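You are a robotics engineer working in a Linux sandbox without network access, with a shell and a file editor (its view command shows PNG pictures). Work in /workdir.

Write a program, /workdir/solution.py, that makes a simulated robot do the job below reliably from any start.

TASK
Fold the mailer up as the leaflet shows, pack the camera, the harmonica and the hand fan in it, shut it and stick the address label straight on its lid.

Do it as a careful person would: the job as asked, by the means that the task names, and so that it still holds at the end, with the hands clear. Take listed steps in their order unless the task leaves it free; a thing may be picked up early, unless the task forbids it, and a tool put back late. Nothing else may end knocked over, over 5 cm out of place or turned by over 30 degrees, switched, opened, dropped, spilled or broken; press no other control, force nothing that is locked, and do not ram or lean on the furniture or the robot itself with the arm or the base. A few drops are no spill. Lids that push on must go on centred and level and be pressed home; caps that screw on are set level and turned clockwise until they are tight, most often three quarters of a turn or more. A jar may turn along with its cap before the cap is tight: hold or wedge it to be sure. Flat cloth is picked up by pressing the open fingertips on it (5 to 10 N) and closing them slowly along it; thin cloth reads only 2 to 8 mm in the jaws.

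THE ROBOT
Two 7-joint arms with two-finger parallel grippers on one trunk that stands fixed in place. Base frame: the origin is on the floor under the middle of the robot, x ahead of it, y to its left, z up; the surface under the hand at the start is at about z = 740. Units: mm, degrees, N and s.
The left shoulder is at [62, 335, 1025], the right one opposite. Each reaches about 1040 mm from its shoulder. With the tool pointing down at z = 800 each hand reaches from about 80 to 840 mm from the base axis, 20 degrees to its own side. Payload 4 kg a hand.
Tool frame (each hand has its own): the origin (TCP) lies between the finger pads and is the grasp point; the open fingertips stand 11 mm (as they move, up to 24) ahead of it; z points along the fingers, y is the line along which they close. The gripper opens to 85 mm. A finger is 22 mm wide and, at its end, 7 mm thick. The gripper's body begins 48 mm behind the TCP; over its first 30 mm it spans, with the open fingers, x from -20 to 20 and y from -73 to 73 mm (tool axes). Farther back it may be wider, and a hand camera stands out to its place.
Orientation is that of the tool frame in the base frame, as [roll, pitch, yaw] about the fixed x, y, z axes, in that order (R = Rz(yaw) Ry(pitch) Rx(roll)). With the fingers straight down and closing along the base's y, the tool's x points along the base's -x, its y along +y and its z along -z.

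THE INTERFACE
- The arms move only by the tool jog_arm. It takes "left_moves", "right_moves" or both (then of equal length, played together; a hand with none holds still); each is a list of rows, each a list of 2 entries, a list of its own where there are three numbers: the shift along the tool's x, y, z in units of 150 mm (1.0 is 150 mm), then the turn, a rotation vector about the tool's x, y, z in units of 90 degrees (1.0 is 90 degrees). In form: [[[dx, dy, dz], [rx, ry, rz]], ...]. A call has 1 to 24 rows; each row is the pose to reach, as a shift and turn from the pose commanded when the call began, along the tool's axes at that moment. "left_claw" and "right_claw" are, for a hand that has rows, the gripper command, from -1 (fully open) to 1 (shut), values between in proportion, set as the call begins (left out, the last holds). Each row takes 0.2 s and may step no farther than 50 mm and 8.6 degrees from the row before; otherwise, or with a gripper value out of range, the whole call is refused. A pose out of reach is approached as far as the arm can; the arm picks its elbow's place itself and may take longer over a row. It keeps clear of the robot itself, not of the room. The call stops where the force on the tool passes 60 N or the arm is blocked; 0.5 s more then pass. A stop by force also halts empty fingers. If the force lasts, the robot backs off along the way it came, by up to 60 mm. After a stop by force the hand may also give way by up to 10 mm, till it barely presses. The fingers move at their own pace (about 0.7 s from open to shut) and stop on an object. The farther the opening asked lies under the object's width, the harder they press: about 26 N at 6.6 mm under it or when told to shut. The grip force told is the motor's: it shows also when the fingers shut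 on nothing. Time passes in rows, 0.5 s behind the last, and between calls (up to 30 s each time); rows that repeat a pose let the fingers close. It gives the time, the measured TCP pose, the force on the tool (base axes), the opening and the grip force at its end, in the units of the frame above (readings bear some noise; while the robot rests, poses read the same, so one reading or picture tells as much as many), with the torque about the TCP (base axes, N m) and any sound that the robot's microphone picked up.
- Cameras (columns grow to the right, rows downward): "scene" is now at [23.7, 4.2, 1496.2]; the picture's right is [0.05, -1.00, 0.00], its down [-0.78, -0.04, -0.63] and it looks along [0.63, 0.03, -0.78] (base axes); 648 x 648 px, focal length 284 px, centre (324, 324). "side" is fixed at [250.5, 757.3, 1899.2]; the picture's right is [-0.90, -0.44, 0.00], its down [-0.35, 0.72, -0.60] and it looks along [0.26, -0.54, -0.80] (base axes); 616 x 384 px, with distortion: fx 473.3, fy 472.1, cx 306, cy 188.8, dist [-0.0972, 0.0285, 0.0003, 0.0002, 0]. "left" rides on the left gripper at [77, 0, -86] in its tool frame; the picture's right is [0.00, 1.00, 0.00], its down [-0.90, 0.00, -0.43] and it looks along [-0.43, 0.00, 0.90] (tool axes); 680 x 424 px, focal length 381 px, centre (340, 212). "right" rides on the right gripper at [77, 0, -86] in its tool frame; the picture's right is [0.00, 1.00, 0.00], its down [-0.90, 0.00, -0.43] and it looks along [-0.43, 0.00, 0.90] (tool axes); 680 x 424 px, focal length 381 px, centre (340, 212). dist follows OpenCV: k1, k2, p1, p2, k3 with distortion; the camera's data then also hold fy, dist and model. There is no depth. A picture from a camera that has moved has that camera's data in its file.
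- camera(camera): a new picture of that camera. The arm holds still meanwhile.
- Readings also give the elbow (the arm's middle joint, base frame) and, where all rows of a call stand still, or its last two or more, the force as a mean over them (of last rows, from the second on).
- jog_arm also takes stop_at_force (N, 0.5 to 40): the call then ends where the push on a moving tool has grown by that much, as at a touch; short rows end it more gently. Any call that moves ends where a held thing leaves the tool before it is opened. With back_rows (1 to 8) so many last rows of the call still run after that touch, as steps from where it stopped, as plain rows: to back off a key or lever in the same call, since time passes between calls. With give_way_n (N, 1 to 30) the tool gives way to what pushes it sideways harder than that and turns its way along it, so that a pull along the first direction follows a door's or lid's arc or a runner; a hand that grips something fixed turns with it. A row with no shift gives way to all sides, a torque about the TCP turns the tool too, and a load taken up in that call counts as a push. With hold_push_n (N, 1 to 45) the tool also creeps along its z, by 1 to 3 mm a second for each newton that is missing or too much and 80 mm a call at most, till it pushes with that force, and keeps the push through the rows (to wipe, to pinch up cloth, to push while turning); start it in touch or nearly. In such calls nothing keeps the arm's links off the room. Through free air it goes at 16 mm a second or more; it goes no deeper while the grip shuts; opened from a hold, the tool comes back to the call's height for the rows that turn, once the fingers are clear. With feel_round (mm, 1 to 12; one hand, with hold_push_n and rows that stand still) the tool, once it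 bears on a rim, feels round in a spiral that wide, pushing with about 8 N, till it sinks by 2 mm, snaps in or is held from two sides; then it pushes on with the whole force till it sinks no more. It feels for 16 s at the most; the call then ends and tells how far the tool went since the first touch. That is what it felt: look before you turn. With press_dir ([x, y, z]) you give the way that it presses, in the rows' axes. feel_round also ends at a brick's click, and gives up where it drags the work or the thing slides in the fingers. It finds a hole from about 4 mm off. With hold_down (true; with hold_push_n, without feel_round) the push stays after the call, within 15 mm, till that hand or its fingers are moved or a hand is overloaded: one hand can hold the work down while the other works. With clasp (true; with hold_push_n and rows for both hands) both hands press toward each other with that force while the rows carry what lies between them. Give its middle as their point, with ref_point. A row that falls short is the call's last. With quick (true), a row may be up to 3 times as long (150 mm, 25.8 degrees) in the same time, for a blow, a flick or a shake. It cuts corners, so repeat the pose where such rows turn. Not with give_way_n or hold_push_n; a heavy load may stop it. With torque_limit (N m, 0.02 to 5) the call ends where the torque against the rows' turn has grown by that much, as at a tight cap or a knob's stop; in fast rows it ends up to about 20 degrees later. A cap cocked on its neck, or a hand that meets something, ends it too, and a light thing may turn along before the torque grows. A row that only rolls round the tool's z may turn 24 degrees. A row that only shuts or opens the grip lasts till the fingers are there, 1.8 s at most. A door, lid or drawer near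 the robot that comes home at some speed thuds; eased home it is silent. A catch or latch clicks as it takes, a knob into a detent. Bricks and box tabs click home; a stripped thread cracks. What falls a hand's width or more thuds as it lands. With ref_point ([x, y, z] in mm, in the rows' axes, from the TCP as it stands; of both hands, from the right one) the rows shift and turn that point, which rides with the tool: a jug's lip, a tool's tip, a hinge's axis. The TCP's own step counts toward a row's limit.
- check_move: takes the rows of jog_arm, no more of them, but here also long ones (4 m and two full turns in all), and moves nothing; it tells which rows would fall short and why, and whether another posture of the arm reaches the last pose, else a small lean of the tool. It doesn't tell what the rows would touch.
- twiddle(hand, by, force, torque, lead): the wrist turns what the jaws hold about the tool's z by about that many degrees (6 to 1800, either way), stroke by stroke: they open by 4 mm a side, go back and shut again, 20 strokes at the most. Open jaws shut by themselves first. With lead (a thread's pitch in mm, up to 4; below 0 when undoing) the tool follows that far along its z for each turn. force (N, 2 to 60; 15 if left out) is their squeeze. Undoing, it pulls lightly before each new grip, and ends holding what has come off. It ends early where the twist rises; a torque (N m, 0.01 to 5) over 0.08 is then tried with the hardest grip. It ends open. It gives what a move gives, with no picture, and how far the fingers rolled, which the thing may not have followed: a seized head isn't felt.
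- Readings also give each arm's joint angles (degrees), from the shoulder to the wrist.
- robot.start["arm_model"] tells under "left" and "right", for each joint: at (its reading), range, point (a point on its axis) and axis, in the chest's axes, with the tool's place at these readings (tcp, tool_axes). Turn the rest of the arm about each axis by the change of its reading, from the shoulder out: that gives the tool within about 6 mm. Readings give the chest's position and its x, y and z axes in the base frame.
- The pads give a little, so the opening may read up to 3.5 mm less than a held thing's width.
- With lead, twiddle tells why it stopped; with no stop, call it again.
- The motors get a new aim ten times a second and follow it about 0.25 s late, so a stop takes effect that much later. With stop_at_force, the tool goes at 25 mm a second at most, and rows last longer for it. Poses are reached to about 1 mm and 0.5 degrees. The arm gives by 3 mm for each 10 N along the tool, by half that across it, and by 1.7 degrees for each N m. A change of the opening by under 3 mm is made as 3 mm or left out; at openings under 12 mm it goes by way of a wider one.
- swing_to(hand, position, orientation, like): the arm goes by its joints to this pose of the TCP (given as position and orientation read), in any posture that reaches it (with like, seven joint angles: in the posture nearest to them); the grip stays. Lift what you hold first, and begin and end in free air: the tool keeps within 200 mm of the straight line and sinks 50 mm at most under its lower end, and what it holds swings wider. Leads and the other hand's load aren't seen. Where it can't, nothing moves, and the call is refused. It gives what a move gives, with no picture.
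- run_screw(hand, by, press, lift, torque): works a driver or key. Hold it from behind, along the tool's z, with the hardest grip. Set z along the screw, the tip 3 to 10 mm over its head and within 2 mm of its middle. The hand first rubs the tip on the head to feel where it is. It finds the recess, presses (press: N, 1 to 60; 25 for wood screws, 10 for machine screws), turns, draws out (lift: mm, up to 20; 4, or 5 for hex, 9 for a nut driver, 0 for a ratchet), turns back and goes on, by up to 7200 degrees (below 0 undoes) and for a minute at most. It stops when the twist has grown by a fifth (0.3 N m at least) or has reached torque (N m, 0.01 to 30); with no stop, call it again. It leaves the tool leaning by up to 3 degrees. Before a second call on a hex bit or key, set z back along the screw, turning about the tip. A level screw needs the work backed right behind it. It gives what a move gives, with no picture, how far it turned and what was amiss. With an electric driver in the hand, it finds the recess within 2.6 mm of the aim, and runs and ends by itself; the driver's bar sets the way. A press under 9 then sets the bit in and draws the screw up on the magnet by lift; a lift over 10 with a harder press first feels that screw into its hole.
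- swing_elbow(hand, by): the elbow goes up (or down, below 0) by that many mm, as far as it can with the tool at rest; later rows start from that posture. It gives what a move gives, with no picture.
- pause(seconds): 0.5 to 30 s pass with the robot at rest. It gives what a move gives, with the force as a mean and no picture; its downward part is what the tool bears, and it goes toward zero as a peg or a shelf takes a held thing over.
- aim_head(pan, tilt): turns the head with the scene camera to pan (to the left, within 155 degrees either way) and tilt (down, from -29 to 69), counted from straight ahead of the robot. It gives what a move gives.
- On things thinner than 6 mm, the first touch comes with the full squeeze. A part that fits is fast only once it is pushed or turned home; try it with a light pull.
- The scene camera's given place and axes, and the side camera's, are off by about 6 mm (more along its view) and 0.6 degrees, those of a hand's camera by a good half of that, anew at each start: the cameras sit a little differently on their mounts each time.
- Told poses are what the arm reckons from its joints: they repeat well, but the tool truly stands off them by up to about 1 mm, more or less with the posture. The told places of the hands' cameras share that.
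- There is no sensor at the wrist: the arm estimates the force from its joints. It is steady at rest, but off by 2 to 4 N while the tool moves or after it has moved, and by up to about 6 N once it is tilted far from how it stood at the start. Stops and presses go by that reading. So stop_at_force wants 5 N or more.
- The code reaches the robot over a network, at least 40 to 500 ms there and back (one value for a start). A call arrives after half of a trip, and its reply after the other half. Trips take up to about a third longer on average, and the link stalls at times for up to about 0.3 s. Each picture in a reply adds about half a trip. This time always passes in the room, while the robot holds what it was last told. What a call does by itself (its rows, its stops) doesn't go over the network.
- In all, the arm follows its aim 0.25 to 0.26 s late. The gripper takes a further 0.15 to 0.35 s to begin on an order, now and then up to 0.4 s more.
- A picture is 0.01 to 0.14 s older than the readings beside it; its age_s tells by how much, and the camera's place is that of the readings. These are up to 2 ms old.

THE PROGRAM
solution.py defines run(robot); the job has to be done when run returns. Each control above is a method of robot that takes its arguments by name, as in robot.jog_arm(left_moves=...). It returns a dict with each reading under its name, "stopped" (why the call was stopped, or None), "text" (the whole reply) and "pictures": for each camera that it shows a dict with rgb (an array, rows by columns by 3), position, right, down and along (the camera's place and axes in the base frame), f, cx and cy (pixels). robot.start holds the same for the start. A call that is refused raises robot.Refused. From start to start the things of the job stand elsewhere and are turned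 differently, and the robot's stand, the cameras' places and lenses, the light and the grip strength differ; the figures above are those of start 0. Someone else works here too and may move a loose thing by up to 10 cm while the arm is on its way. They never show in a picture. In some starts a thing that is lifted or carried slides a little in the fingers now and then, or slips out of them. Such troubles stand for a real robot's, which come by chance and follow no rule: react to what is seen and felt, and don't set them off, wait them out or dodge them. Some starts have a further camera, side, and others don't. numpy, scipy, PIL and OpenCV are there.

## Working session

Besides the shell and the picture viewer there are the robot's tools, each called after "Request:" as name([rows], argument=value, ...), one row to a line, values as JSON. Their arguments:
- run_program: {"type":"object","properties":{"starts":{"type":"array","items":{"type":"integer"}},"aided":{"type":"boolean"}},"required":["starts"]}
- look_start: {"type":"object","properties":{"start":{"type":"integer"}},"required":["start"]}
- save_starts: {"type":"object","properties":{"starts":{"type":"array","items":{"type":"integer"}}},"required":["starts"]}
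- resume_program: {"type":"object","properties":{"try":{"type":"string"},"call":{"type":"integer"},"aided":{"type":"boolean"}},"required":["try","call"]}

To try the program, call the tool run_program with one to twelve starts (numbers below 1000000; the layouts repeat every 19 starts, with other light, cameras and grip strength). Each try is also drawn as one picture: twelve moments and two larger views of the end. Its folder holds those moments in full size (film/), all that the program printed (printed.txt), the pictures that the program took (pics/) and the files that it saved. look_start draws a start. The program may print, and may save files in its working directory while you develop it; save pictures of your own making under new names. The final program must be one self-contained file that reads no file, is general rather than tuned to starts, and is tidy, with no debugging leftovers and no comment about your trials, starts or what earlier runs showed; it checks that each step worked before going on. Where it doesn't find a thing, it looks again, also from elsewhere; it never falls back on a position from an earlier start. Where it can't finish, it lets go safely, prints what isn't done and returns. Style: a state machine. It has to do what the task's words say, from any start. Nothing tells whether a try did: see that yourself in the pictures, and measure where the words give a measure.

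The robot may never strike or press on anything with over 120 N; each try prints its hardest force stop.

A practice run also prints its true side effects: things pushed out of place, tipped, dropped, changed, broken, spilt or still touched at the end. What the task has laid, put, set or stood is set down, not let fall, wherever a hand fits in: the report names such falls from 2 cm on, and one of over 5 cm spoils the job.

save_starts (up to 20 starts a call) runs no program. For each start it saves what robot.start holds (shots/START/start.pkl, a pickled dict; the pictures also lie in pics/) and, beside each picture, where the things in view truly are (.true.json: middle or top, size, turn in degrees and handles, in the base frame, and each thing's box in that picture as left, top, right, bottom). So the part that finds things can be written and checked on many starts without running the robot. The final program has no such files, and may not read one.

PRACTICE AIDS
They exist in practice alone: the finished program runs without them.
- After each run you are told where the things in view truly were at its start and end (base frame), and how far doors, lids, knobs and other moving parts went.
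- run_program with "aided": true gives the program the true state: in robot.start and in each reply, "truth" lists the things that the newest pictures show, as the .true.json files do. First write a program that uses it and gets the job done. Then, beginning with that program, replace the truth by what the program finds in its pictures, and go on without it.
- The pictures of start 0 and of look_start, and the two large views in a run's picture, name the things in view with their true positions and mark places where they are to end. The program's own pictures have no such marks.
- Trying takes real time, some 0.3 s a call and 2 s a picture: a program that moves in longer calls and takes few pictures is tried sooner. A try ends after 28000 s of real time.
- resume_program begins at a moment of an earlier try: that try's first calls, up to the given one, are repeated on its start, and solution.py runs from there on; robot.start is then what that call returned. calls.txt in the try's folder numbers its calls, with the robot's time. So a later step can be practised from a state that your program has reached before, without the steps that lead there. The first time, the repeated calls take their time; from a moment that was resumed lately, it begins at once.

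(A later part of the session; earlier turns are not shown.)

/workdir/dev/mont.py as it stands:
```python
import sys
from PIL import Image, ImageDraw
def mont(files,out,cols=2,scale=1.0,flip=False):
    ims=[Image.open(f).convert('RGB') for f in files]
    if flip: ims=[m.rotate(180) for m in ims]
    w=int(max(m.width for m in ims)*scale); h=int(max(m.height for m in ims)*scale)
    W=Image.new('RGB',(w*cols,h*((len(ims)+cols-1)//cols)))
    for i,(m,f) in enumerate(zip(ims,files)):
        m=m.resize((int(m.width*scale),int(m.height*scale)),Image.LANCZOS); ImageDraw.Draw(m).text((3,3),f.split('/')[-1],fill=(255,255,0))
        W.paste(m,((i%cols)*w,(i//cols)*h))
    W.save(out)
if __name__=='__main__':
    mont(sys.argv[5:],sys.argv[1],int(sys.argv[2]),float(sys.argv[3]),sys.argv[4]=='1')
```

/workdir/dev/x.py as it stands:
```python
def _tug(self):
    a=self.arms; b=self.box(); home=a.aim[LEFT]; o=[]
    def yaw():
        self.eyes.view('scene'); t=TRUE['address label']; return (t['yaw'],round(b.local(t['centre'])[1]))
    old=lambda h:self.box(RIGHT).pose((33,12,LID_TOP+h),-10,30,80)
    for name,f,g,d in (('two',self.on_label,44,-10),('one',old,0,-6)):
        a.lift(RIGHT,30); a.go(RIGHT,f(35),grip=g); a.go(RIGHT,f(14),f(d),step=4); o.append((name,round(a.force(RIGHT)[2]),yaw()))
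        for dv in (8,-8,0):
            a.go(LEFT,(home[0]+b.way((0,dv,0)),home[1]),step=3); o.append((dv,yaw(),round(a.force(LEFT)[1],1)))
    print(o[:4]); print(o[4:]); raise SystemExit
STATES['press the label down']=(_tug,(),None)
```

```bash
cd /workdir; cat src/c_eyes.py | sed -n 1,420p
```

```text
# ---------------------------------------------------------------------------------------------------- seeing

CAMERAS = ("scene", "left", "right")
# The map of the table that pictures are laid on: the size of a cell, the first cell's place, and cells along x and y.
CELL, MAP_CORNER, MAP_SIZE = 4.0, np.array([100.0, -760.0]), (250, 380)
# Hues in and near the box, as the logarithms of green over red and of blue over green, less those of the table.
HUES = {"table": (0, 0), "card": (-0.49, -0.33), "shade": (-0.8, -0.5),
        "steel": (-0.33, -0.14), "red": (-1.3, 0), "wood": (-0.55, -0.22)}


def ramp(values, low, high):
    return np.clip((values - low) / (high - low), 0, 1).astype(np.float32)


def sample(layer, pixels):
    """A layer's values at an array of pixels; nothing (NaN) outside of it."""
    pixels = pixels.astype(np.float32)
    return cv2.remap(layer, pixels[..., 0], pixels[..., 1], cv2.INTER_LINEAR, borderValue=math.nan)


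def cover(shape, parts):
    """The mask that convex parts cover, each given by its corners in pixels."""
    mask = np.zeros(shape, np.float32)
    for corners in filter(len, parts):
        cv2.fillConvexPoly(mask, cv2.convexHull(np.rint(np.clip(corners, -9e3, 9e3) * 16).astype(np.int32)), 1, shift=4)
    return mask


def map_cells(points):
    """The places of points on the map, as column and row."""
    return ((points[..., :2] - MAP_CORNER) / CELL)[..., ::-1]


def map_points(height):
    rows, columns = np.indices(MAP_SIZE)
    return np.dstack([MAP_CORNER[0] + CELL * rows, MAP_CORNER[1] + CELL * columns, np.full(MAP_SIZE, TABLE + height)])


def best_match(evidence, shape, yaws, rim):
    """The score and place of a shape that covers the most evidence on the map, with the least of it round about."""
    best = (-math.inf, None)
    half = int((np.linalg.norm(np.vstack(shape({"x": 0, "y": 0, "yaw": 0}))[:, :2], axis=1).max() + rim) / CELL) + 2
    padded = cv2.copyMakeBorder(np.nan_to_num(evidence), *[half] * 4, cv2.BORDER_CONSTANT, value=0)
    for yaw in yaws:
        parts = shape({"x": 0, "y": 0, "yaw": yaw})
        inner = cover((2 * half + 1,) * 2, [part[:, 1::-1] / CELL + half for part in parts])
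        ring = cv2.dilate(inner, cv2.getStructuringElement(cv2.MORPH_ELLIPSE, (2 * int(rim / CELL) + 1,) * 2)) - inner
        scores = cv2.matchTemplate(padded, inner / inner.sum() - ring / ring.sum(), cv2.TM_CCORR) / 2
        _, score, _, (column, row) = cv2.minMaxLoc(scores)
        if score > best[0]:
            best = score, {"x": MAP_CORNER[0] + CELL * row, "y": MAP_CORNER[1] + CELL * column, "yaw": float(yaw)}
    return best


class View:
    """A picture, sorted by colour into layers from 0 to 1."""

    def __init__(self, camera, picture):
        self.camera = camera
        self.position = np.array(picture["position"], float)
        self.axes = np.column_stack([picture[name] for name in ("right", "down", "along")])
        self.focal, self.centre = picture["f"], np.array([picture["cx"], picture["cy"]]) - 0.5
        rgb = cv2.GaussianBlur(np.asarray(picture["rgb"], np.float32), (0, 0), 0.7) + 4
        green, blue = np.log(rgb[..., 1] / rgb[..., 0]), np.log(rgb[..., 2] / rgb[..., 1])
        teal = (green > 0.14) & (np.abs(blue) < 0.22)
        tint = (np.median(green[teal]), np.median(blue[teal])) if teal.mean() > 0.02 else (0.27, -0.06)
        green, blue = green - tint[0], blue - tint[1]
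        self.size, self.brightness, self.hue = green.shape, rgb[..., 1], np.dstack([green, blue])
        self.table = ramp(green, -0.27, -0.03) * ramp(blue, 0.35, 0.2)
        self.card = ramp(green, -0.28, -0.38) * ramp(blue, -0.08, -0.18)
        self.white = ramp(green, -0.08, -0.2) * ramp(blue, -0.2, -0.08) * ramp(rgb.min(axis=2), 70, 130)
        self.other = 1 - self.table
        # For each kind of thing, a layer that falls across its rim and one that confirms it just within.
        self.rims = {"card": (ramp(green, 0, -0.44), self.card),
                     "item": (self.other, self.other),
                     "label": (self.white, self.white),
                     "label on card": (1 - self.card, 1 - self.card)}

    def over_table(self):
        """The pixels that have the table top for their background."""
        lit = np.uint8((self.table > 0.9) & (self.brightness > 0.6 * np.median(self.brightness[self.table > 0.9])))
        return cover(self.size, [np.argwhere(cv2.erode(lit, np.ones((9, 9))))[:, ::-1]])

    def made_of(self, *stuffs):
        """The lit pixels whose hue is nearest to that of one of these stuffs."""
        hue = cv2.GaussianBlur(self.hue, (0, 0), 1.2)
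        nearest = np.argmin([np.linalg.norm(hue - other, axis=2) for other in HUES.values()], axis=0)
        return np.isin(list(HUES), stuffs)[nearest] & (self.brightness > 20)

    def hide(self, mask):
        """Keeps the masked pixels from being taken for an item."""
        self.other[mask > 0] = math.nan

    def project(self, points, mounts):
        error = np.array([mounts[self.camera, k] for k in range(6)])
        seen = ((points - self.position) @ self.axes - error[:3]) @ turn(error[3:])
        return self.centre + self.focal * seen[..., :2] / np.maximum(seen[..., 2:], 1.0)

    def rim_points(self, parts):
        """Points along the outline of convex parts in pixels: weights on the parts' corners, and outward normals."""
        pixels, weights, normals, start = np.vstack(parts), [], [], 0
        for corners in parts:
            hull = start + cv2.convexHull(corners.astype(np.float32), returnPoints=False)[:, 0]
            start += len(corners)
            for a, b in zip(hull, np.roll(hull, -1)):
                along = pixels[b] - pixels[a]
                count = min(60, int(np.linalg.norm(along) / 4))
                for share in (np.arange(count) + 0.5) / max(count, 1):
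                    weights.append(np.zeros(len(pixels)))
                    weights[-1][[a, b]] = 1 - share, share
                    normals.append(np.array([along[1], -along[0]]) / np.linalg.norm(along))
        weights, normals = np.reshape(weights, (-1, len(pixels))), np.reshape(normals, (-1, 2))
        if not len(weights):
            return weights, normals
        beyond = (weights @ pixels)[:, None] + normals[:, None] * [[2.0], [4.5]]
        free = sample(cover(self.size, parts), beyond).max(axis=1) < 0.5
        return weights[free], normals[free]

    def rim_gaps(self, kind, points, normals, reach):
        """How many pixels outside of each point a rim of that kind is seen; NaN where there is none."""
        offsets = np.arange(-int(reach) - 4, int(reach) + 5.0)
        probes = points[:, None] + normals[:, None] * offsets[:, None]
        falling, within = (sliding_window_view(sample(layer, probes), 9, axis=1) for layer in self.rims[kind])
        high, low = falling[..., 1:3].mean(axis=2), falling[..., 6:8].mean(axis=2)
        usable = (high - low > 0.55) & (low < 0.25) & (within[..., :3].max(axis=2) > 0.6)
        merit = np.where(usable, falling[..., 3] - falling[..., 5] - 0.4 * np.abs(offsets[4:-4]) / reach, -9)
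        pick = np.arange(len(points)), merit.argmax(axis=1)
        contrast = np.maximum(high - low, 0.1)
        shares = np.clip((falling[pick][:, 2:7] - low[pick][:, None]) / contrast[pick][:, None], 0, 1)
        return np.where(usable[pick], offsets[4:-4][pick[1]] + shares.sum(axis=1) - 2.5, math.nan)


class Eyes:
    """Takes pictures and fits shapes to them. A thing is a dict of the values that its shape depends on."""

    def __init__(self, arms):
        self.arms = arms
        self.mounts = {(camera, k): 0.0 for camera in CAMERAS for k in range(6)}

    def view(self, camera):
        view = View(camera, self.arms.call("camera", camera=camera)["pictures"][camera])
        for side in HAND:
            if HAND[side] == camera:
                view.hide(self.silhouette(view, finger_shape(self.arms.pose(side), self.arms.opening(side))))
        return view

    def silhouette(self, view, parts):
        return cover(view.size, [view.project(part, self.mounts) for part in parts])

    def on_map(self, view, layer, height):
        return sample(layer, view.project(map_points(height), self.mounts))

    def fit(self, views, kind, shape, thing, spreads, reaches=(14, 9, 6, 4, 3, 3)):
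        """Adjusts the values named in spreads till the shape's outline lies on the rims in the views.

        Gives the thing and the share of its outline that was found. The cameras' mounts may be among the values."""
        values, names = {**self.mounts, **thing}, list(spreads)
        first = np.array([values[name] for name in names], float)
        prior = np.diag([spreads[name] ** -2.0 for name in names])
        now, found = first.copy(), 0.0
        for reach in reaches:
            values.update(zip(names, now))
            parts = shape(values)
            trials = [{**values, name: values[name] + 0.05} for name in names]
            moved = [np.vstack(parts if name in self.mounts else shape(trial)) for name, trial in zip(names, trials)]
            matrix, vector, hits = prior.copy(), prior @ (first - now), [0.0]
            for view in views:
                projected = [view.project(part, values) for part in parts]
                weights, normals = view.rim_points(projected)
                if not len(weights):
                    continue
                pixels = np.vstack(projected)
                scale = view.focal / np.linalg.norm(np.vstack(parts).mean(axis=0) - view.position)
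                gaps = view.rim_gaps(kind, weights @ pixels, normals, reach * scale + 1)
                seen, noise = np.isfinite(gaps), math.hypot(0.5, scale)
                slopes = np.array([(weights @ (view.project(corners, trial) - pixels) * normals).sum(axis=1) / 0.05
                                   for corners, trial in zip(moved, trials)])[:, seen]
                trust = 1 / (1 + (gaps[seen] / (noise * reach / 3)) ** 2) / noise ** 2
                matrix += slopes * trust @ slopes.T
                vector += slopes * trust @ gaps[seen]
                hits += list(np.abs(gaps) < 2 * noise)
            now += np.linalg.solve(matrix, vector)
            found = float(np.mean(hits))
        values.update(zip(names, now))
        self.mounts = {name: values[name] for name in self.mounts}
        return {name: values[name] for name in thing}, found

    def find_blank(self, view):
        """The flat mailer, or None."""
        flat = dict.fromkeys(FOLDS, 0.0)
        evidence = self.on_map(view, 2 * view.card - 1, 0)
        score, place = best_match(evidence, lambda thing: mailer_shape({**flat, **thing}), range(-180, 180, 4), 24)
        if score < 0.5:
            return None
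        return self.fit([view], "card", mailer_shape, {**flat, **place}, {"x": 10, "y": 10, "yaw": 4})[0]

    def bare_table(self, view, parts):
        """The cells of the map where the table is bare, or would be without these parts."""
        table = np.nan_to_num(self.on_map(view, view.table, 0)) > 0.5
        top = cover(MAP_SIZE, [np.argwhere(cv2.erode(np.uint8(table), np.ones((5, 5))))[:, ::-1]]) > 0
        hidden = self.on_map(view, cv2.dilate(self.silhouette(view, parts), np.ones((7, 7))), 0) > 0
        return table | hidden & top

    def find_label(self, view):
        """The label on its feeder, or None. All of it is white but for its print and a band along its far edge."""
        white = np.nan_to_num(self.on_map(view, view.white, FEEDER_TOP))
        evidence = 2 * cv2.morphologyEx(white, cv2.MORPH_CLOSE, np.ones((7, 7))) - 1
        plain = cuboid(LABEL[0] - 20, LABEL[1], 0, 0) - [10, 0, 0]
        score, place = best_match(evidence, lambda thing: [Frame.of(thing).place(plain)], range(-75, 76, 3), 20)
        if score < 0.7:
            return None
        shape = block_shape(*LABEL, FEEDER_TOP, FEEDER_TOP)
        return self.fit([view], "label", shape, place, {"x": 8, "y": 8, "yaw": 4}, (8, 6, 4, 3, 3))[0]

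    def likeness(self, view, item):
        """Up to 1: how well the item covers something that has bare table at its sides and beyond its ends."""
        length, width = item["length"], item["width"]
        sizes = ((length + 10, width + 14), (length + 32, width / 2), (length, width + 36))
        blocks = [item_shape(item)] + [block_shape(*size, 0, item["height"])(item) for size in sizes]
        body, margin, ends, sides = (self.silhouette(view, block) > 0 for block in blocks)
        parts = [np.nan_to_num(view.other[mask], nan=0.2) for mask in (body, ends & ~margin, sides & ~margin)]
        return float(np.dot([part.sum() / max(1, len(part)) for part in parts], [1, -1, -1]))

    def match_item(self, view, name, rough):
        """The likeness and the place of the item that fits best at a rough place and is in full view."""
        matches, spreads = [(0.0, None)], {"x": 8, "y": 8, "yaw": 6}
        for size in ITEMS[name]:
            item = self.fit([view], "item", item_shape, {**rough, **size, "floor": 0}, spreads, (10, 6, 4, 3, 3))[0]
            corners = view.project(item_shape({**item, "length": item["length"] + 32})[0], self.mounts)
            if corners.min() >= 0 and np.all(corners < view.size[::-1]):
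                matches.append((self.likeness(view, item), item))
        return max(matches, key=lambda match: match[0])

    def find_item(self, view, name, expected=None):
        """An item lying on the table, or None. Less evidence will do at the place where it is expected."""
        if expected:
            likeness, item = self.match_item(view, name, expected)
            if likeness > 0.6 and apart(item, expected, 180) < 15:
                return item
        length, width, foot, height, _ = ITEMS[name][0].values()
        evidence = np.nan_to_num(self.on_map(view, 2 * view.other - 1, (foot + height) / 2))
        matches = [(0.76, None)]
        for _ in range(4):
            score, rough = best_match(evidence, block_shape(length + 6, width + 6, 0, 0), range(-90, 90, 6), 14)
            if score < 0.35:
                break
            matches.append(self.match_item(view, name, rough))
            evidence *= 1 - cover(MAP_SIZE, [map_cells(block_shape(length + 20, width + 20, 0, 0)(rough)[0])])
        return max(matches, key=lambda match: match[0])[1]

    def find_fallen(self, view, name, area, floor, yaw, others):
        """An item that lies in an area at a height, turned by about that yaw, or None. Its near end may be in shade."""
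        size = ITEMS[name][0]
        half = np.array([size["length"], size["width"]]) / 2
        clear = cv2.dilate(self.silhouette(view, others), np.ones((13, 13))) == 0
        layer = view.made_of("steel", "red") & clear | view.made_of("wood") & (clear | (floor > CARD))
        seen = np.nan_to_num(self.on_map(view, cv2.blur(np.float32(layer), (5, 5)), floor + size["height"]))
        seen *= cover(MAP_SIZE, [map_cells(area)])
        score, place = best_match(2 * seen - 1, block_shape(*2 * half, 0, 0), yaw + np.arange(-45, 46, 3), 10)
        if score < 0.22:
            return None
        cells = Frame.of(place).local(map_points(0)[seen > 0.5])[:, :2]
        along, across = cells[np.all(np.abs(cells) < half + 6, axis=1)].T
        x, y, _ = Frame.of(place).place((along.max() + CELL / 2 - half[0], across.mean(), 0))
        return {**place, **size, "x": x, "y": y, "floor": floor}

    def calibrate(self, views, mailer):
        """Finds how the cameras sit on their mounts, from views of the flat mailer, and gives its true place."""
        spreads = {name: 4.0 if name[1] < 3 else 0.4 for name in self.mounts}
        spreads.update({name: 1.7 * spread for name, spread in spreads.items() if name[0] == "scene"})
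        spreads.update(x=30, y=30, yaw=5)
        return self.fit(views, "card", mailer_shape, mailer, spreads, (30, 24, 18, 12, 8, 5, 4, 3, 3))

    def follow(self, views, mailer, worked):
        """The mailer's place and angles now. The creases that were worked are searched over their whole range."""
        evidence = [(view.card - view.table) * view.over_table() for view in views]
        areas = [(np.linalg.norm(Frame.of(mailer).origin - view.position) / view.focal) ** 2 for view in views]

        def merit(trial):
            parts = mailer_shape(trial)
            seen = sum(area * (layer * self.silhouette(view, parts)).sum()
                       for view, layer, area in zip(views, evidence, areas))
            return seen / len(views) - 4 * sum(abs(trial[name] - mailer[name]) for name in worked)

        best = mailer
        for size in (16, 8, 4):
            for name in worked:
                angles = [best[name], *range(-60 if name in ("lid", "flap") else 0, 125, 8)]
                best = max(({**best, name: angle} for angle in angles), key=merit)
            for _ in range(8):
                steps = [("x", size), ("y", size), ("yaw", size / 2)]
                trials = [best] + [{**best, name: best[name] + sign * step} for name, step in steps for sign in (-1, 1)]
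                best = max(trials, key=merit)
                if best is trials[0]:
                    break
        spreads = {"x": 10, "y": 10, "yaw": 5, **{name: 3 if name in worked else 0.7 for name in FOLDS}}
        return self.fit(views, "card", mailer_shape, best, spreads)
```

```bash
cd /workdir; P=runs/124_start1017/pics; python3 dev/mont.py v/a.png 3 0.7 0 $P/283_right.png $P/285_right.png $P/287_right.png $P/289_right.png $P/291_right.png $P/311_right.png $P/313_right.png $P/315_right.png $P/335_right.png $P/337_right.png $P/357_right.png $P/359_right.png; cat src/d_poses.py
```

```text
# ---------------------------------------------------------------------------------------------------- poses
# Each takes the mailer's frame, mirrored for the right hand.

def pinch_front(box, v, angle, depth=27, lean=0):
    """Fingers on both faces of the front wall, which stands at an angle."""
    return box.swung(box.pose((-64, v, 69 - depth), 90, lean, 90), (-64, v, CARD / 2), (0, angle - 90, 0))


def under_front(box, angle, radius, lean, opening=38, up=0, height=0):
    """The open hand's near finger against the front wall's underside, so far up from its tip."""
    point = outside("front", -64 - radius, 35, front=angle)[0]
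    return box.pose(point + height * UP, 90, lean, 180, (0, opening / 2, tip_reach(opening) - up))


def behind_lid(box, angle, v=99):
    """Fingertips under the lid's wing, with the back wall at an angle."""
    radius, lean, toward = (np.interp(angle, [17, 40, 60, 90, 112, 140], row) for row in (
        [130, 130, 126, 120, 120, 120], [74, 76, 72, 60, 52, 40], [90, 82, 72, 65, 60, 60]))
    return box.touch(outside("back", 64 + radius, v, back=angle), 90, lean, toward)


def behind_front(box, angle, radius=57):
    spot = outside("front", -64 - radius, 35, front=angle)
    return box.touch(spot, 270, np.interp(angle, [70, 150], [20, 15]), 180)


def behind_front_ear(box, angle):
    spot = outside("front_ear", -102, 144, front=90, front_ear=angle)
    return box.touch(spot, 0, np.interp(angle, [-50, 60], [0, 15]), 90)


def behind_back_ear(box, wall, angle, gap=0):
    """Fingertips behind the ear of the back wall, which stands at an angle and gives way a little."""
    spot = outside("back_ear", 100, 144, back=wall - np.interp(angle, [0, 40], [0, 6]), back_ear=angle)
    return box.touch(spot, 0, 55, np.interp(angle, [60, 150], [88, 112]), gap)


def behind_side(box, angle, yaw=90):
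    """Fingertips behind the three panels of a side wall, which stand in line at an angle."""
    spot = outside("inner", -20 * angle / 90, 225, outer=angle)
    return box.touch(spot, yaw, np.interp(angle, [35, 55, 90], [56, 58, 30]), np.interp(angle, [40, 90], [90, 105]))


def pinch_lid(box, depth=26, **angles):
    """Fingers on both faces of the lid's upper corner."""
    way = np.array([cos(55), sin(55), 0])
    tip = np.array([254, 90, CARD / 2]) - depth * way
    tip, wrist, camera = folded("lid", [tip, tip + way, tip + [way[1], -way[0], 0]], angles)
    return box.pinch(tip, wrist - tip, camera - tip)


def pinch_flap(box, lid, flap=0, depth=28):
    """Fingers on both faces of the tuck flap, with the back wall upright."""
    way = np.array([cos(25), sin(25), 0])
    tip = np.array([320 - depth, 35, CARD / 2])
    angles = {"back": 90, "lid": lid, "flap": flap}
    tip, wrist, camera = folded("flap", [tip, tip + way, tip + [way[1], -way[0], 0]], angles)
    return box.pinch(tip, wrist - tip, camera - tip)


def pinch_tab(frame, point, slope, slant):
    """Fingers on both faces of the label's near edge, which slopes up toward the robot.

    At a slant of 90 they lie along that edge, from the left; at 180 they come straight at it."""
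    to_tab, to_left = np.array([-cos(slope), 0, sin(slope)]), np.array([0.0, 1.0, 0.0])
    return frame.pinch(point, sin(slant) * to_left - cos(slant) * to_tab, sin(slant) * to_tab + cos(slant) * to_left)


def wrist_of(pose):
    return backed(pose, WRIST_TO_TCP)[0]


def shoulder_of(side):
    return np.array([62.0, 335.0 * side, 1025.0])


def arm_span(side, pose):
    return np.linalg.norm(wrist_of(pose) - shoulder_of(side))


def over(side, point, yaw, ref, reach=700):
    """The tool's point ref at a point on the table, with the fingers leaning as little as the arm's reach asks for."""
    toward = azimuth(shoulder_of(side) - ROOM.place(point))

    def awkward(lean):
        pose = ROOM.pose(point, yaw, lean, toward, ref)
        span, from_raised_elbow = arm_span(side, pose), arm_span(side, raised(pose, -UPPER_ARM))
        return max(0, span - reach) + max(0, 265 - span) + max(0, 385 - from_raised_elbow) + 0.1 * abs(lean)
    return ROOM.pose(point, yaw, min(range(-24, 45), key=awkward), toward, ref)


def watching(side, point, yaw, distance):
    """That hand's camera looking straight at a point."""
    return over(side, point, yaw, LENS + distance * SIGHT)


def gripping_yaw(item):
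    return wrap(item["yaw"] + 85, 180) - 85


def gripping(item, yaw):
    """The right hand's pose with its fingertips at both sides of an item, just off what it lies on."""
    pose = over(RIGHT, (item["x"], item["y"], 50), yaw, (0, 0, tip_reach(item["width"])), 717)
    return raised(pose, item["floor"] + 3 - 50 + np.abs(pose[1][2, :2]) @ [11, item["width"] / 2])


def peeling_angles(feeder):
    """The slant of the fingers on the label, and the steepest slope to lift it at, that suit the left arm."""
    def cramped(angles):
        slant, steepest = angles
        poses = [pinch_tab(feeder, (-37, 24, FEEDER_TOP), 0, slant),
                 pinch_tab(feeder, (2, 24, FEEDER_TOP + 115), steepest, slant)]
        spans = [arm_span(LEFT, pose) for pose in poses]
        bend = math.degrees(math.acos((wrist_of(poses[0]) - shoulder_of(LEFT)) @ poses[0][1][:, 2] / spans[0]))
        hooked = bend + 0.11 * spans[0] - 195
        return max(0, max(spans) - 700) + max(0, 300 - min(spans)) + max(0, hooked) + 0.1 * (slant - steepest)
    return min(((slant, steepest) for slant in range(100, 150, 4) for steepest in range(60, 91, 5)), key=cramped)


# ---------------------------------------------------------------------------------------------------- planning

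# Where the left hand goes lower than the feeder's top while the box is folded, in the mailer's frame.
LOW_HAND = [(-122, 135), (-49, 272), (-13, 300), (0, 307), (132, 298), (147, 205), (119, 130)]
# Where the right hand goes lower than an item's top.
LOWEST_HAND = [(150, -165), (150, -235), (226, -235), (226, -165)]


def along_outline(corners, spacing=20):
    corners = np.array(corners, float)[:, :2]
    ends = zip(corners, np.roll(corners, -1, axis=0))
    return np.pad(np.vstack([np.linspace(a, b, 2 + int(math.dist(a, b) / spacing)) for a, b in ends]), ((0, 0), (0, 1)))


def room_map(free):
    """How far each cell of the map lies inside the free area; negative outside of it."""
    within, without = (cv2.distanceTransform(np.uint8(mask), cv2.DIST_L2, 5) for mask in (free, ~free))
    return CELL * (within - without)


def room_by(thing, length, width, points, shift=0):
    """How far points keep from a thing's footprint, whose middle may lie ahead of the thing's place."""
    gaps = np.abs(Frame.of(thing).local(points)[:, :2] - [shift, 0]) - [length / 2, width / 2]
    return np.min(np.linalg.norm(np.maximum(gaps, 0), axis=1) + np.minimum(gaps.max(axis=1), 0))


def room_by_feeder(label, points):
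    return room_by(label, 140, 120, points, shift=27)


def sheet_points():
    """Points round the panels that stay on the table while the mailer is slid by its front wall."""
    half = np.vstack([along_outline(OUTLINES[panel]) for panel in ("flap", "wing", "back_ear", "outer", "inner")])
    return np.vstack([half, half * [1, -1, 1]])


def sliding_way(mailer, spot):
    shares = np.linspace(1, 0.1, 7)
    return [{name: mailer[name] + share * (spot[name] - mailer[name]) for name in spot} for share in shares]


def in_the_way(items, mailer, spot):
    """The names of the items that the mailer would meet on its way to a spot, or the hand that lifts its lid there."""
    sheet = sheet_points()
    swept = np.vstack([Frame.of(place).place(sheet) for place in sliding_way(mailer, spot)])
    swept = np.vstack([swept, Frame.of(spot).place(along_outline(LOWEST_HAND))])
    return [name for name, item in items.items() if room_by(item, item["length"], item["width"], swept) < 6]


def sliding_hand(mailer):
    return RIGHT if mailer["yaw"] > 30 else LEFT


def choose_spot(bare, mailer, label, items):
    """The place to fold the mailer on: room for the sheet and its way there, and both wrists within reach."""
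    table_room, sheet, low_hand = room_map(bare), sheet_points(), along_outline(LOW_HAND)
    left, right, sliding = ROOM, ROOM.mirrored(RIGHT), ROOM.mirrored(sliding_hand(mailer))
    poses = [(LEFT, pinch_front(left, 35, 68)), (RIGHT, behind_front(right, 50, 62)),
             (RIGHT, backed(behind_lid(right, 17), 85)), (RIGHT, behind_lid(right, 48, 200)),
             (RIGHT, behind_lid(right, 142)), (RIGHT, pinch_lid(right, -25, back=60)),
             (RIGHT, pinch_lid(right, back=90, lid=-41))]
    poses += [(sliding.side, pinch_front(sliding, 35, angle)) for angle in (68, 132)]
    poses += [(box.side, behind_back_ear(box, 65, angle)) for box in (left, right) for angle in (0, 150)]
    poses += [(box.side, behind_front_ear(box, angle)) for box in (left, right) for angle in (-60, 0)]
    wrists, shoulders = ROOM.local([wrist_of(pose) for _, pose in poses]), [shoulder_of(side) for side, _ in poses]

    def room(place):
        return np.nan_to_num(sample(table_room, map_cells(Frame.of(place).place(sheet))[None])).min()

    def cost(spot):
        spans = np.linalg.norm(Frame.of(spot).place(wrists) - shoulders, axis=1)
        total = 2 * max(0, spans.max() - 710) + 2 * max(0, 265 - spans.min()) + 3 * max(0, 14 - room(spot))
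        total += 0.3 * max(0, 16 - room_by_feeder(label, Frame.of(spot).place(low_hand))) ** 2
        return total + 0.06 * math.hypot(spot["x"] - 455, spot["y"]) + 0.4 * abs(spot["yaw"])

    def way_cost(spot):
        squeeze = min(6, room(mailer)) - min(map(room, sliding_way(mailer, spot)))
        return 3 * max(0, squeeze) + 7 * len(in_the_way(items, mailer, spot))

    spots = [{"x": float(x), "y": float(y), "yaw": float(yaw)}
             for x in range(390, 521, 6) for y in range(-170, 71, 10) for yaw in range(-30, 16, 5)]
    return min(sorted(spots, key=cost)[:400], key=lambda spot: cost(spot) + way_cost(spot))


def free_place(bare, mailer, spot, items, name):
    """The nearest place for an item that is clear of the other items and of the mailer's way."""
    parts = [part for place in [mailer, *sliding_way(mailer, spot)] for part in mailer_shape({**mailer, **place})]
    parts += [item_shape(item)[0] for other, item in items.items() if other != name]
    parts += [Frame.of(spot).place(along_outline(LOWEST_HAND))]
    room = room_map(bare & (cover(MAP_SIZE, [map_cells(part) for part in parts]) == 0))
    points = map_points(0)[..., :2]
    costs = np.linalg.norm(points - [items[name]["x"], items[name]["y"]], axis=2)
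    costs += 20 * np.maximum(0, items[name]["length"] / 2 + 35 - room) + 20 * np.maximum(0, points[..., 0] - 700)
    return points[np.unravel_index(costs.argmin(), MAP_SIZE)]


def closing_spot(spot, label):
    """The place to pack and shut the box on: straight ahead of the robot, as far as the feeder allows."""
    outline = along_outline(cuboid(180, 216, 0, 0)[[0, 2, 6, 4]])
    spots = [{"x": max(462.0, spot["x"] - 15), "y": float(y), "yaw": 0.0} for y in range(10, -61, -10)]
    return next((spot for spot in spots if room_by_feeder(label, Frame.of(spot).place(outline)) > 25), spots[-1])
```

View /workdir/v/a.png

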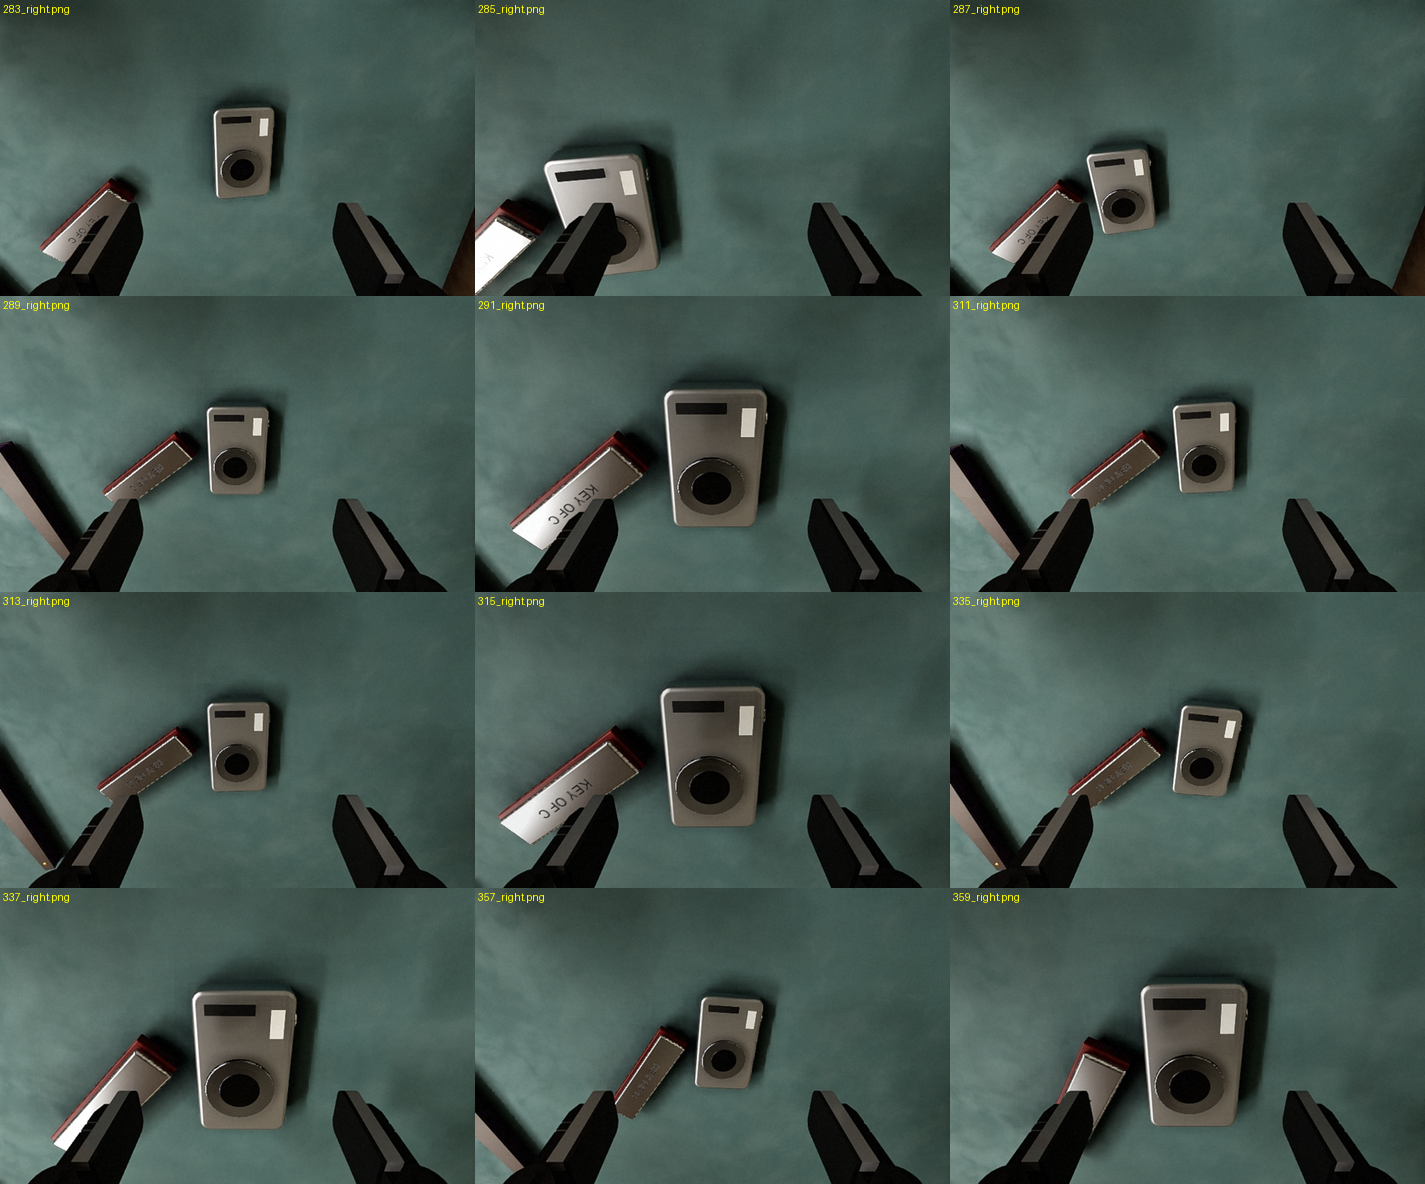

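```bash
cd /workdir; cat runs/124_start1017/printed.txt; ls runs/124_start1017; cat src/b_arms.py; sed -n 1,200p src/a_base.py
```

```text
Stopped because stopped in row 1 (right hand): the force on the tool passed its limit at 60 N (the readings are from after the stop); the commanded pose is now the measured one. Not done: pack the camera, pack the harmonica, pack the hand fan, fold the right wing, fold the left wing, fold the tuck flap, shut the lid, peel the label, lay the label on, press the label down.
calls.txt
film
film.png
pics
printed.txt
solution.py
# ---------------------------------------------------------------------------------------------------- moving

EASY_JOINTS = [-60.0, 40.0, -85.0, 88.0, 30.0, 85.0, 135.0]


def aside(side, lean=0):
    """Where a hand is clear of the table and of the head's view; the more it leans, the farther ahead."""
    return ROOM.mirrored(side).pose((440 + 5.5 * lean, 470, 300 + lean), 25, lean, 180)


class Arms:
    """Moves the two hands, named by their side, through poses (position, axes) in the base frame."""

    def __init__(self, robot):
        self.robot = robot
        self.reading = robot.start
        self.aim = {side: self.pose(side) for side in HAND}
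        self.clicks = 0

    def read(self, side, what):
        return np.array(self.reading[f"{HAND[side]}_{what}"], float)

    def pose(self, side):
        axes = Rotation.from_euler("xyz", self.read(side, "orientation"), degrees=True).as_matrix()
        return self.read(side, "position"), axes

    def force(self, side):
        return self.read(side, "contact_force")

    def opening(self, side):
        return float(self.read(side, "grip_width"))

    def call(self, control, **arguments):
        try:
            reply = getattr(self.robot, control)(**arguments)
        except self.robot.Refused as refusal:
            self.aim = {side: self.pose(side) for side in HAND}
            raise Trouble(f"{control} was refused: {refusal}") from refusal
        self.reading = {**self.reading, **reply}
        self.clicks += " ".join(re.findall(r"heard:.*", reply["text"])).count("click")
        return reply

    def steps(self, side, way, step, swing):
        poses = []
        start, axes = self.aim[side]
        for goal, goal_axes in way:
            spin = spin_between(axes, goal_axes)
            count = max(1, math.ceil(max(np.linalg.norm(goal - start) / step, np.linalg.norm(spin) / swing) - 1e-6))
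            poses += [(start + (goal - start) * i / count, axes @ turn(spin * i / count)) for i in range(1, count + 1)]
            start, axes = goal, goal_axes
        return poses

    def rows(self, side, poses):
        start, axes = self.aim[side]
        return [[((p - start) @ axes / 150).tolist(), (spin_between(axes, r) / 90).tolist()] for p, r in poses]

    def move(self, ways, grips=None, step=45.0, swing=8.4, carrying=False, **options):
        """Plays each hand's poses, together, and tells whether a touch that was asked for ended them early."""
        grips = dict(grips or {})
        ways = {side: ways.get(side) or [self.aim[side]] for side in {*ways, *grips}}
        setbacks = 0
        while ways:
            if setbacks > 3:
                raise OutOfReach("a hand could not reach its pose")
            paths = {side: self.steps(side, way, step, swing) for side, way in ways.items()}
            length = min(24, max(map(len, paths.values())))
            order = {HAND[side] + "_moves": self.rows(side, (path + path[-1:] * length)[:length])
                     for side, path in paths.items()}
            order.update({HAND[side] + "_claw": max(-1.0, 1 - width / 42.5) for side, width in grips.items()})
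            grips = {}
            stopped = self.call("jog_arm", **order, **options)["stopped"]
            if stopped:
                ways = {side: [aim] for side, aim in self.aim.items()}
                self.aim = {side: self.pose(side) for side in HAND}
                if "left the tool" in stopped and not carrying:
                    row = int(re.search(r"row (\d+)", stopped + " row 1").group(1))
                    ways.update({side: path[row - 1:] or path[-1:] for side, path in paths.items()})
                    setbacks += 1
                    continue
                if "stop_at_force" in options and "left the tool" not in stopped:
                    return True
                raise Trouble(stopped)
            self.aim.update({side: path[:length][-1] for side, path in paths.items()})
            short = [side for side in paths if self.fell_short(side)]
            self.aim.update({side: self.pose(side) for side in short})
            setbacks += bool(short)
            ways = {side: path[length:] or path[-1:] for side, path in paths.items() if path[length:] or side in short}
        return False

    def fell_short(self, side):
        (position, axes), (aim, aim_axes) = self.pose(side), self.aim[side]
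        load = np.linalg.norm(self.force(side))
        twist = np.linalg.norm(spin_between(axes, aim_axes))
        return np.linalg.norm(position - aim) > 5 + 0.8 * load or twist > 3 + 0.15 * load

    def go(self, side, *poses, grip=None, **options):
        return self.move({side: list(poses)}, {} if grip is None else {side: grip}, **options)

    def grip(self, side, width):
        self.go(side, grip=width)
        return self.opening(side)

    def back_off(self, side, distance, **options):
        self.go(side, backed(self.aim[side], distance), **options)

    def shift(self, side, vector, **options):
        self.go(side, (self.aim[side][0] + vector, self.aim[side][1]), **options)

    def lift(self, side, height, **options):
        self.shift(side, height * UP, **options)

    def route(self, side, goal, height):
        """Up to a height over the table, across while turning, and down to the goal."""
        start, axes = self.aim[side]
        a, b = (np.array([p[0], p[1], max(p[2], TABLE + height)]) for p in (start, goal[0]))
        (yaw_a, tilt_a), (yaw_b, tilt_b) = split_attitude(axes, side), split_attitude(goal[1], side)
        spin = math.hypot(yaw_b - yaw_a, np.linalg.norm(tilt_b - tilt_a))
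        count = max(1, math.ceil(max(np.linalg.norm(b - a) / 44, spin / 8)))
        way = [(a + (b - a) * k, turn(tilt_a + (tilt_b - tilt_a) * k) @ attitude(yaw_a + (yaw_b - yaw_a) * k))
               for k in np.linspace(0, 1, count + 1)]
        return way + [goal]

    def travel(self, goals, height, grips=None, **options):
        self.move({side: self.route(side, goal, height) for side, goal in goals.items()}, grips, **options)

    def unwind(self, side):
        """Takes a hand aside and swings its arm, where it can, into the posture that leaves the wrist the most room."""
        with suppress(OutOfReach):
            self.travel({side: aside(side)}, 300)
        for position, axes in (aside(side, lean) for lean in (0, 30, 55)):
            angles = Rotation.from_matrix(axes).as_euler("xyz", degrees=True).tolist()
            with suppress(Trouble):
                self.call("swing_to", hand=HAND[side], position=position.tolist(), orientation=angles, like=EASY_JOINTS)
                break
        self.aim[side] = self.pose(side)
        self.travel({side: aside(side)}, 300)

    def wound_up(self, side):
        """Whether an arm whose hand points down and ahead has its shoulder or wrist turned the long way round."""
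        return min(self.read(side, "joint angles")[[1, 5, 6]]) < 0

    def wait(self, seconds):
        self.call("pause", seconds=seconds)


"""Folds a mailer, packs three things in it, shuts it and labels it. Units are mm, degrees, N and s."""
import math
import re
from collections import Counter
from contextlib import suppress

import cv2
import numpy as np
from numpy.lib.stride_tricks import sliding_window_view
from scipy.spatial.transform import Rotation

TABLE = 740.0
LEFT, RIGHT = 1, -1
HAND = {LEFT: "left", RIGHT: "right"}
DOWN = np.diag([-1.0, 1.0, -1.0])
UP = np.array([0.0, 0.0, 1.0])
UPPER_ARM, WRIST_TO_TCP = 420.0, 309.5


class Trouble(Exception):
    """A step did not work out."""


class OutOfReach(Trouble):
    """An arm stayed short of its pose."""


# ---------------------------------------------------------------------------------------------------- geometry

def sin(degrees):
    return math.sin(math.radians(degrees))


def cos(degrees):
    return math.cos(math.radians(degrees))


def azimuth(vector):
    return math.degrees(math.atan2(vector[1], vector[0]))


def wrap(degrees, period=360.0):
    return (degrees + period / 2) % period - period / 2


def turn(vector):
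    """Rotation matrix of a rotation vector."""
    return cv2.Rodrigues(np.radians(np.array(vector, float)))[0]


def spin_between(axes, other):
    return Rotation.from_matrix(axes.T @ other).as_rotvec(degrees=True)


def attitude(yaw, lean=0.0, toward=0.0):
    """Fingers down and turned by yaw, then the wrist leant toward an azimuth."""
    return turn([-lean * sin(toward), lean * cos(toward), 0]) @ turn([0, 0, yaw]) @ DOWN


def split_attitude(axes, side):
    """Yaw, within the range of that arm's wrist, and the lean as a rotation vector."""
    back = -axes[:, 2]
    across = math.hypot(back[0], back[1])
    tilt = np.array([-back[1], back[0], 0]) * math.degrees(math.atan2(across, back[2])) / max(across, 1e-9)
    yaw = azimuth((turn(-tilt) @ axes @ DOWN)[:, 0])
    return side * ((side * yaw + 45) % 360 - 45), tilt


def tip_reach(opening):
    """How far the fingertips stand ahead of the TCP."""
    return math.sqrt(57.5 ** 2 - (opening / 2 - 5.7) ** 2) - 33


def backed(pose, distance):
    """A tool pose drawn back along its fingers."""
    return pose[0] - distance * pose[1][:, 2], pose[1]


def raised(pose, height):
    return pose[0] + height * UP, pose[1]


def cuboid(length, width, low, high):
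    return np.array([(a * length / 2, b * width / 2, z) for a in (-1, 1) for b in (-1, 1) for z in (low, high)])


TIP = (0.0, 0.0, tip_reach(0))
# Where a hand's camera sits and the way it looks, in the tool's frame.
LENS, SIGHT = np.array([77.0, 0.0, -86.0]), np.array([-0.43, 0.0, 0.9])


def apart(thing, other, period=360):
    """How far two places lie apart, with a degree counting as a millimetre."""
    return math.hypot(thing["x"] - other["x"], thing["y"] - other["y"], wrap(thing["yaw"] - other["yaw"], period))


class Frame:
    """Axes on the table: u ahead, v to the left (to the right when mirrored), z up."""

    def __init__(self, x, y, yaw, side=LEFT):
        self.origin = np.array([x, y, TABLE])
        self.yaw = yaw
        self.side = side
        self.axes = turn([0, 0, yaw])

    @classmethod
    def of(cls, thing, side=LEFT):
        return cls(thing["x"], thing["y"], thing["yaw"], side)

    def mirrored(self, side):
        return Frame(self.origin[0], self.origin[1], self.yaw, side)

    def way(self, vectors):
        return (np.asarray(vectors, float) * [1, self.side, 1]) @ self.axes.T

    def place(self, points):
        return self.origin + self.way(points)

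    def local(self, points):
        return (np.asarray(points) - self.origin) @ self.axes * [1, self.side, 1]

    def pose(self, point, yaw=0.0, lean=0.0, toward=0.0, ref=TIP):
        """The tool pose that puts the tool's point ref on the given point."""
        axes = self.axes @ attitude(self.side * yaw, lean, self.side * toward)
        return self.place(point) - axes @ [ref[0], self.side * ref[1], ref[2]], axes

    def pinch(self, tip, to_wrist, to_camera):
        """The tool pose with the shut fingertips at a point, given the ways to the wrist and to the camera."""
        z, x = -self.way(to_wrist), self.way(to_camera)
        return self.place(tip) - TIP[2] * z, np.column_stack([x, np.cross(z, x), z])

    def touch(self, spot, yaw, lean=0.0, toward=0.0, gap=0.0):
        """The tool pose in which the shut fingertips touch a face, given as a point and its normal."""
        point, normal = spot
        across = np.abs(normal @ attitude(yaw, lean, toward))[:2] @ [11.0, 7.3]
        return self.pose(point + normal * (across + gap), yaw, lean, toward)

    def swung(self, pose, point, vector):
        """A tool pose turned about a point, by a rotation vector in these axes."""
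        spin, pivot = turn(self.side * self.way(vector)), self.place(point)
        return pivot + spin @ (pose[0] - pivot), spin @ pose[1]


ROOM = Frame(0, 0, 0)


def carried(pose, place, goal):
    """A tool pose that goes along as a thing moves from one place to another."""
    place, goal = Frame.of(place), Frame.of(goal)
    return goal.place(place.local(pose[0])), goal.axes @ place.axes.T @ pose[1]


# ---------------------------------------------------------------------------------------------------- the things
# The mailer's frame lies in the middle of its base, with u toward the lid. Paired panels are given for the left side.

CARD = 3.0
# Each panel's parent, the sheet axis (0 is u, 1 is v) that crosses its crease, and the crease's place on that axis.
CREASES = {
    "front": ("base", 0, -64.0), "back": ("base", 0, 64.0), "lid": ("back", 0, 133.0), "flap": ("lid", 0, 257.3),
    "front_ear": ("front", 1, 100.0), "back_ear": ("back", 1, 100.0), "wing": ("lid", 1, 92.4),
    "outer": ("base", 1, 103.2), "top": ("outer", 1, 172.3), "inner": ("top", 1, 179.2),
}
OUTLINES = {
    "base": [(-64, 103.2), (64, 103.2)],
    "front": [(-132, 100), (-64, 100)],
    "back": [(64, 100), (133, 100)],
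    "lid": [(133, 92.4), (257.3, 92.4)],
    "flap": [(257.3, 87.5), (300, 87.5), (310, 84.8), (317.3, 77.5), (320, 67.5)],
    "front_ear": [(-67, 100), (-131, 100), (-128.5, 136), (-115, 160.3), (-67, 160.3)],
    "back_ear": [(67, 100), (131, 100), (128.5, 136), (115, 160.3), (67, 160.3)],
    "wing": [(135, 92.4), (137, 101), (142, 113), (149, 122.5), (160, 133.5), (188.5, 152.4), (230, 152.4),
             (251, 92.4)],
    "outer": [(-66, 103.2), (66, 103.2), (66, 172.3), (-66, 172.3)],
    "top": [(-60, 172.3), (60, 172.3), (60, 179.2), (-60, 179.2)],
    "inner": [(-60, 179.2), (60, 179.2), (60, 246), (-60, 246)],
}
PAIRED = [panel for panel, crease in CREASES.items() if crease[1] == 1]
# A crease's angle is kept under its panel's name, or under (name, side) where the panel is paired.
FOLDS = [panel for panel in CREASES if panel not in PAIRED] + [(panel, side) for panel in PAIRED for side in HAND]

# The ways that each item can lie. It stands out against the table from its foot up (the camera's sides mirror the
# table), and its taper is the share by which it widens from its middle to its end.
ITEMS = {
    "camera": [{"length": 90, "width": 53, "foot": 14, "height": 15, "taper": 0.0}],
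    "harmonica": [{"length": 100, "width": 28, "foot": 0, "height": 19, "taper": 0.0},
                  {"length": 100, "width": 19, "foot": 0, "height": 28, "taper": 0.0}],
    "hand fan": [{"length": 160, "width": 20, "foot": 0, "height": 17, "taper": 0.33},
                 {"length": 160, "width": 20, "foot": 0, "height": 17, "taper": -0.33}],
}
LABEL = (90, 100)
FEEDER_TOP = 75.0
LID_TOP = 72.0


def folded(panel, points, angles):
    """Where points of the flat sheet get to when the creases are bent by these angles."""
    points = np.array(points, float)
    while panel != "base":
        parent, axis, place = CREASES[panel]
        bend = angles.get(panel, 0.0) * np.sign(place)
```

```bash
cd /workdir; for s in 1011 1012 1013 1029; do echo $s; grep -c . runs/124_start$s/calls.txt; grep swing_to runs/124_start$s/calls.txt | tr '\n' ' '; echo; tail -1 runs/124_start$s/calls.txt; done; cat dev/b.py; cat dev/drop.sh; ls dev
```

```text
1011
449
2 17.5 s swing_to 64 138.9 s swing_to 314 583.3 s swing_to 317 589.3 s swing_to 
449 829.5 s camera
1012
477
257 490.4 s swing_to 260 499.5 s swing_to 277 526.0 s swing_to 280 535.3 s swing_to 315 592.9 s swing_to 318 597.6 s swing_to 
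477 886.5 s camera
1013
412
2 18.2 s swing_to 
412 823.2 s camera
1029
500
2 18.3 s swing_to 145 331.2 s swing_to 148 337.3 s swing_to 170 379.4 s swing_to 173 386.2 s swing_to 195 428.6 s swing_to 198 435.3 s swing_to 
500 1036.7 s camera
"""python3 dev/b.py [run[,run...] state-prefix [nth]] [stop=state]  : dev build"""
import sys,glob,pickle,base64,zlib,os,json
a=[x for x in sys.argv[1:] if '=' not in x]; o=dict(x.split('=') for x in sys.argv[1:] if '=' in x)
src='\n'.join(open(f).read().rstrip('\n')+'\n\n' for f in sorted(glob.glob('/workdir/src/*.py'))).rstrip('\n')+'\n'
if a==['final']: open('/workdir/solution.py','w').write(src); sys.exit()
extra=''
if a:
    all_=[]
    for r in a[0].split(','):
        d=(glob.glob(f'/workdir/runs/{r}') or sorted(glob.glob(f'/workdir/runs/{r}*')))[0]
        C=[c for c in (pickle.load(open(f,'rb')) for f in sorted(glob.glob(d+'/ck_*.pkl'))) if c['state'].startswith(a[1])]
        c=C[int(a[2]) if len(a)>2 else 0]; print('resume',os.path.basename(d),'call',c['calls'],c['state'])
        c['t']=next((e['t'] for e in map(json.loads,open(d+'/log.jsonl')) if e['n']==c['calls'] and 't' in e),0)
        all_.append(c)
    extra+='RESUME=%r\n'%base64.b64encode(zlib.compress(pickle.dumps(all_)))
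extra+='TRIES=%s\n'%o.get('tries',4)
if o.get('tries')=='1': extra+='Job.recover=lambda s,f:None\n'
if 'stop' in o: extra+='STOP=%r\n'%o['stop']
if 'x' in o: extra+=open('/workdir/dev/'+o['x']+'.py').read()+'\n'
open('/workdir/solution.py','w').write(src+open('/workdir/dev/hooks.py').read()+'\n'+extra+open('/workdir/dev/hooks2.py').read())
#!/bin/bash
# dev/drop.sh RUN "state" "DROPS dict" [stop]
cd /workdir; cp dev/drops.py dev/x.py; echo "DROPS=$3" >> dev/x.py
python3 dev/b.py $1 "$2" x=x stop="${4:-fold the right wing}"
b.py
b.sh
check.py
clear.py
dbg.py
drop.sh
drops.py
dry.py
dry_all.py
e1.py
e2.py
e3.py
e4.py
e5.py
e6.py
e7.py
ed.py
edge0.py
ends.py
geo.py
hooks.py
hooks2.py
jt.py
jt2.py
kin.py
lab.py
last.sh
lay.py
layouts.py
lg.py
lib0.py
mock.py
mont.py
motion.py
moved.py
off.py
r.py
r_full.py
r_pack.py
raw.sh
s1.py
s2.py
s3.py
side.py
st.sh
t_blank.py
t_cal.py
t_cam.py
t_fall.py
t_grid.py
t_in.py
t_item.py
t_items.py
t_lab.py
t_lock.py
t_look.py
t_plan.py
t_plan4.py
t_slip.py
t_yaw.py
tug.py
x.py
y.py
```

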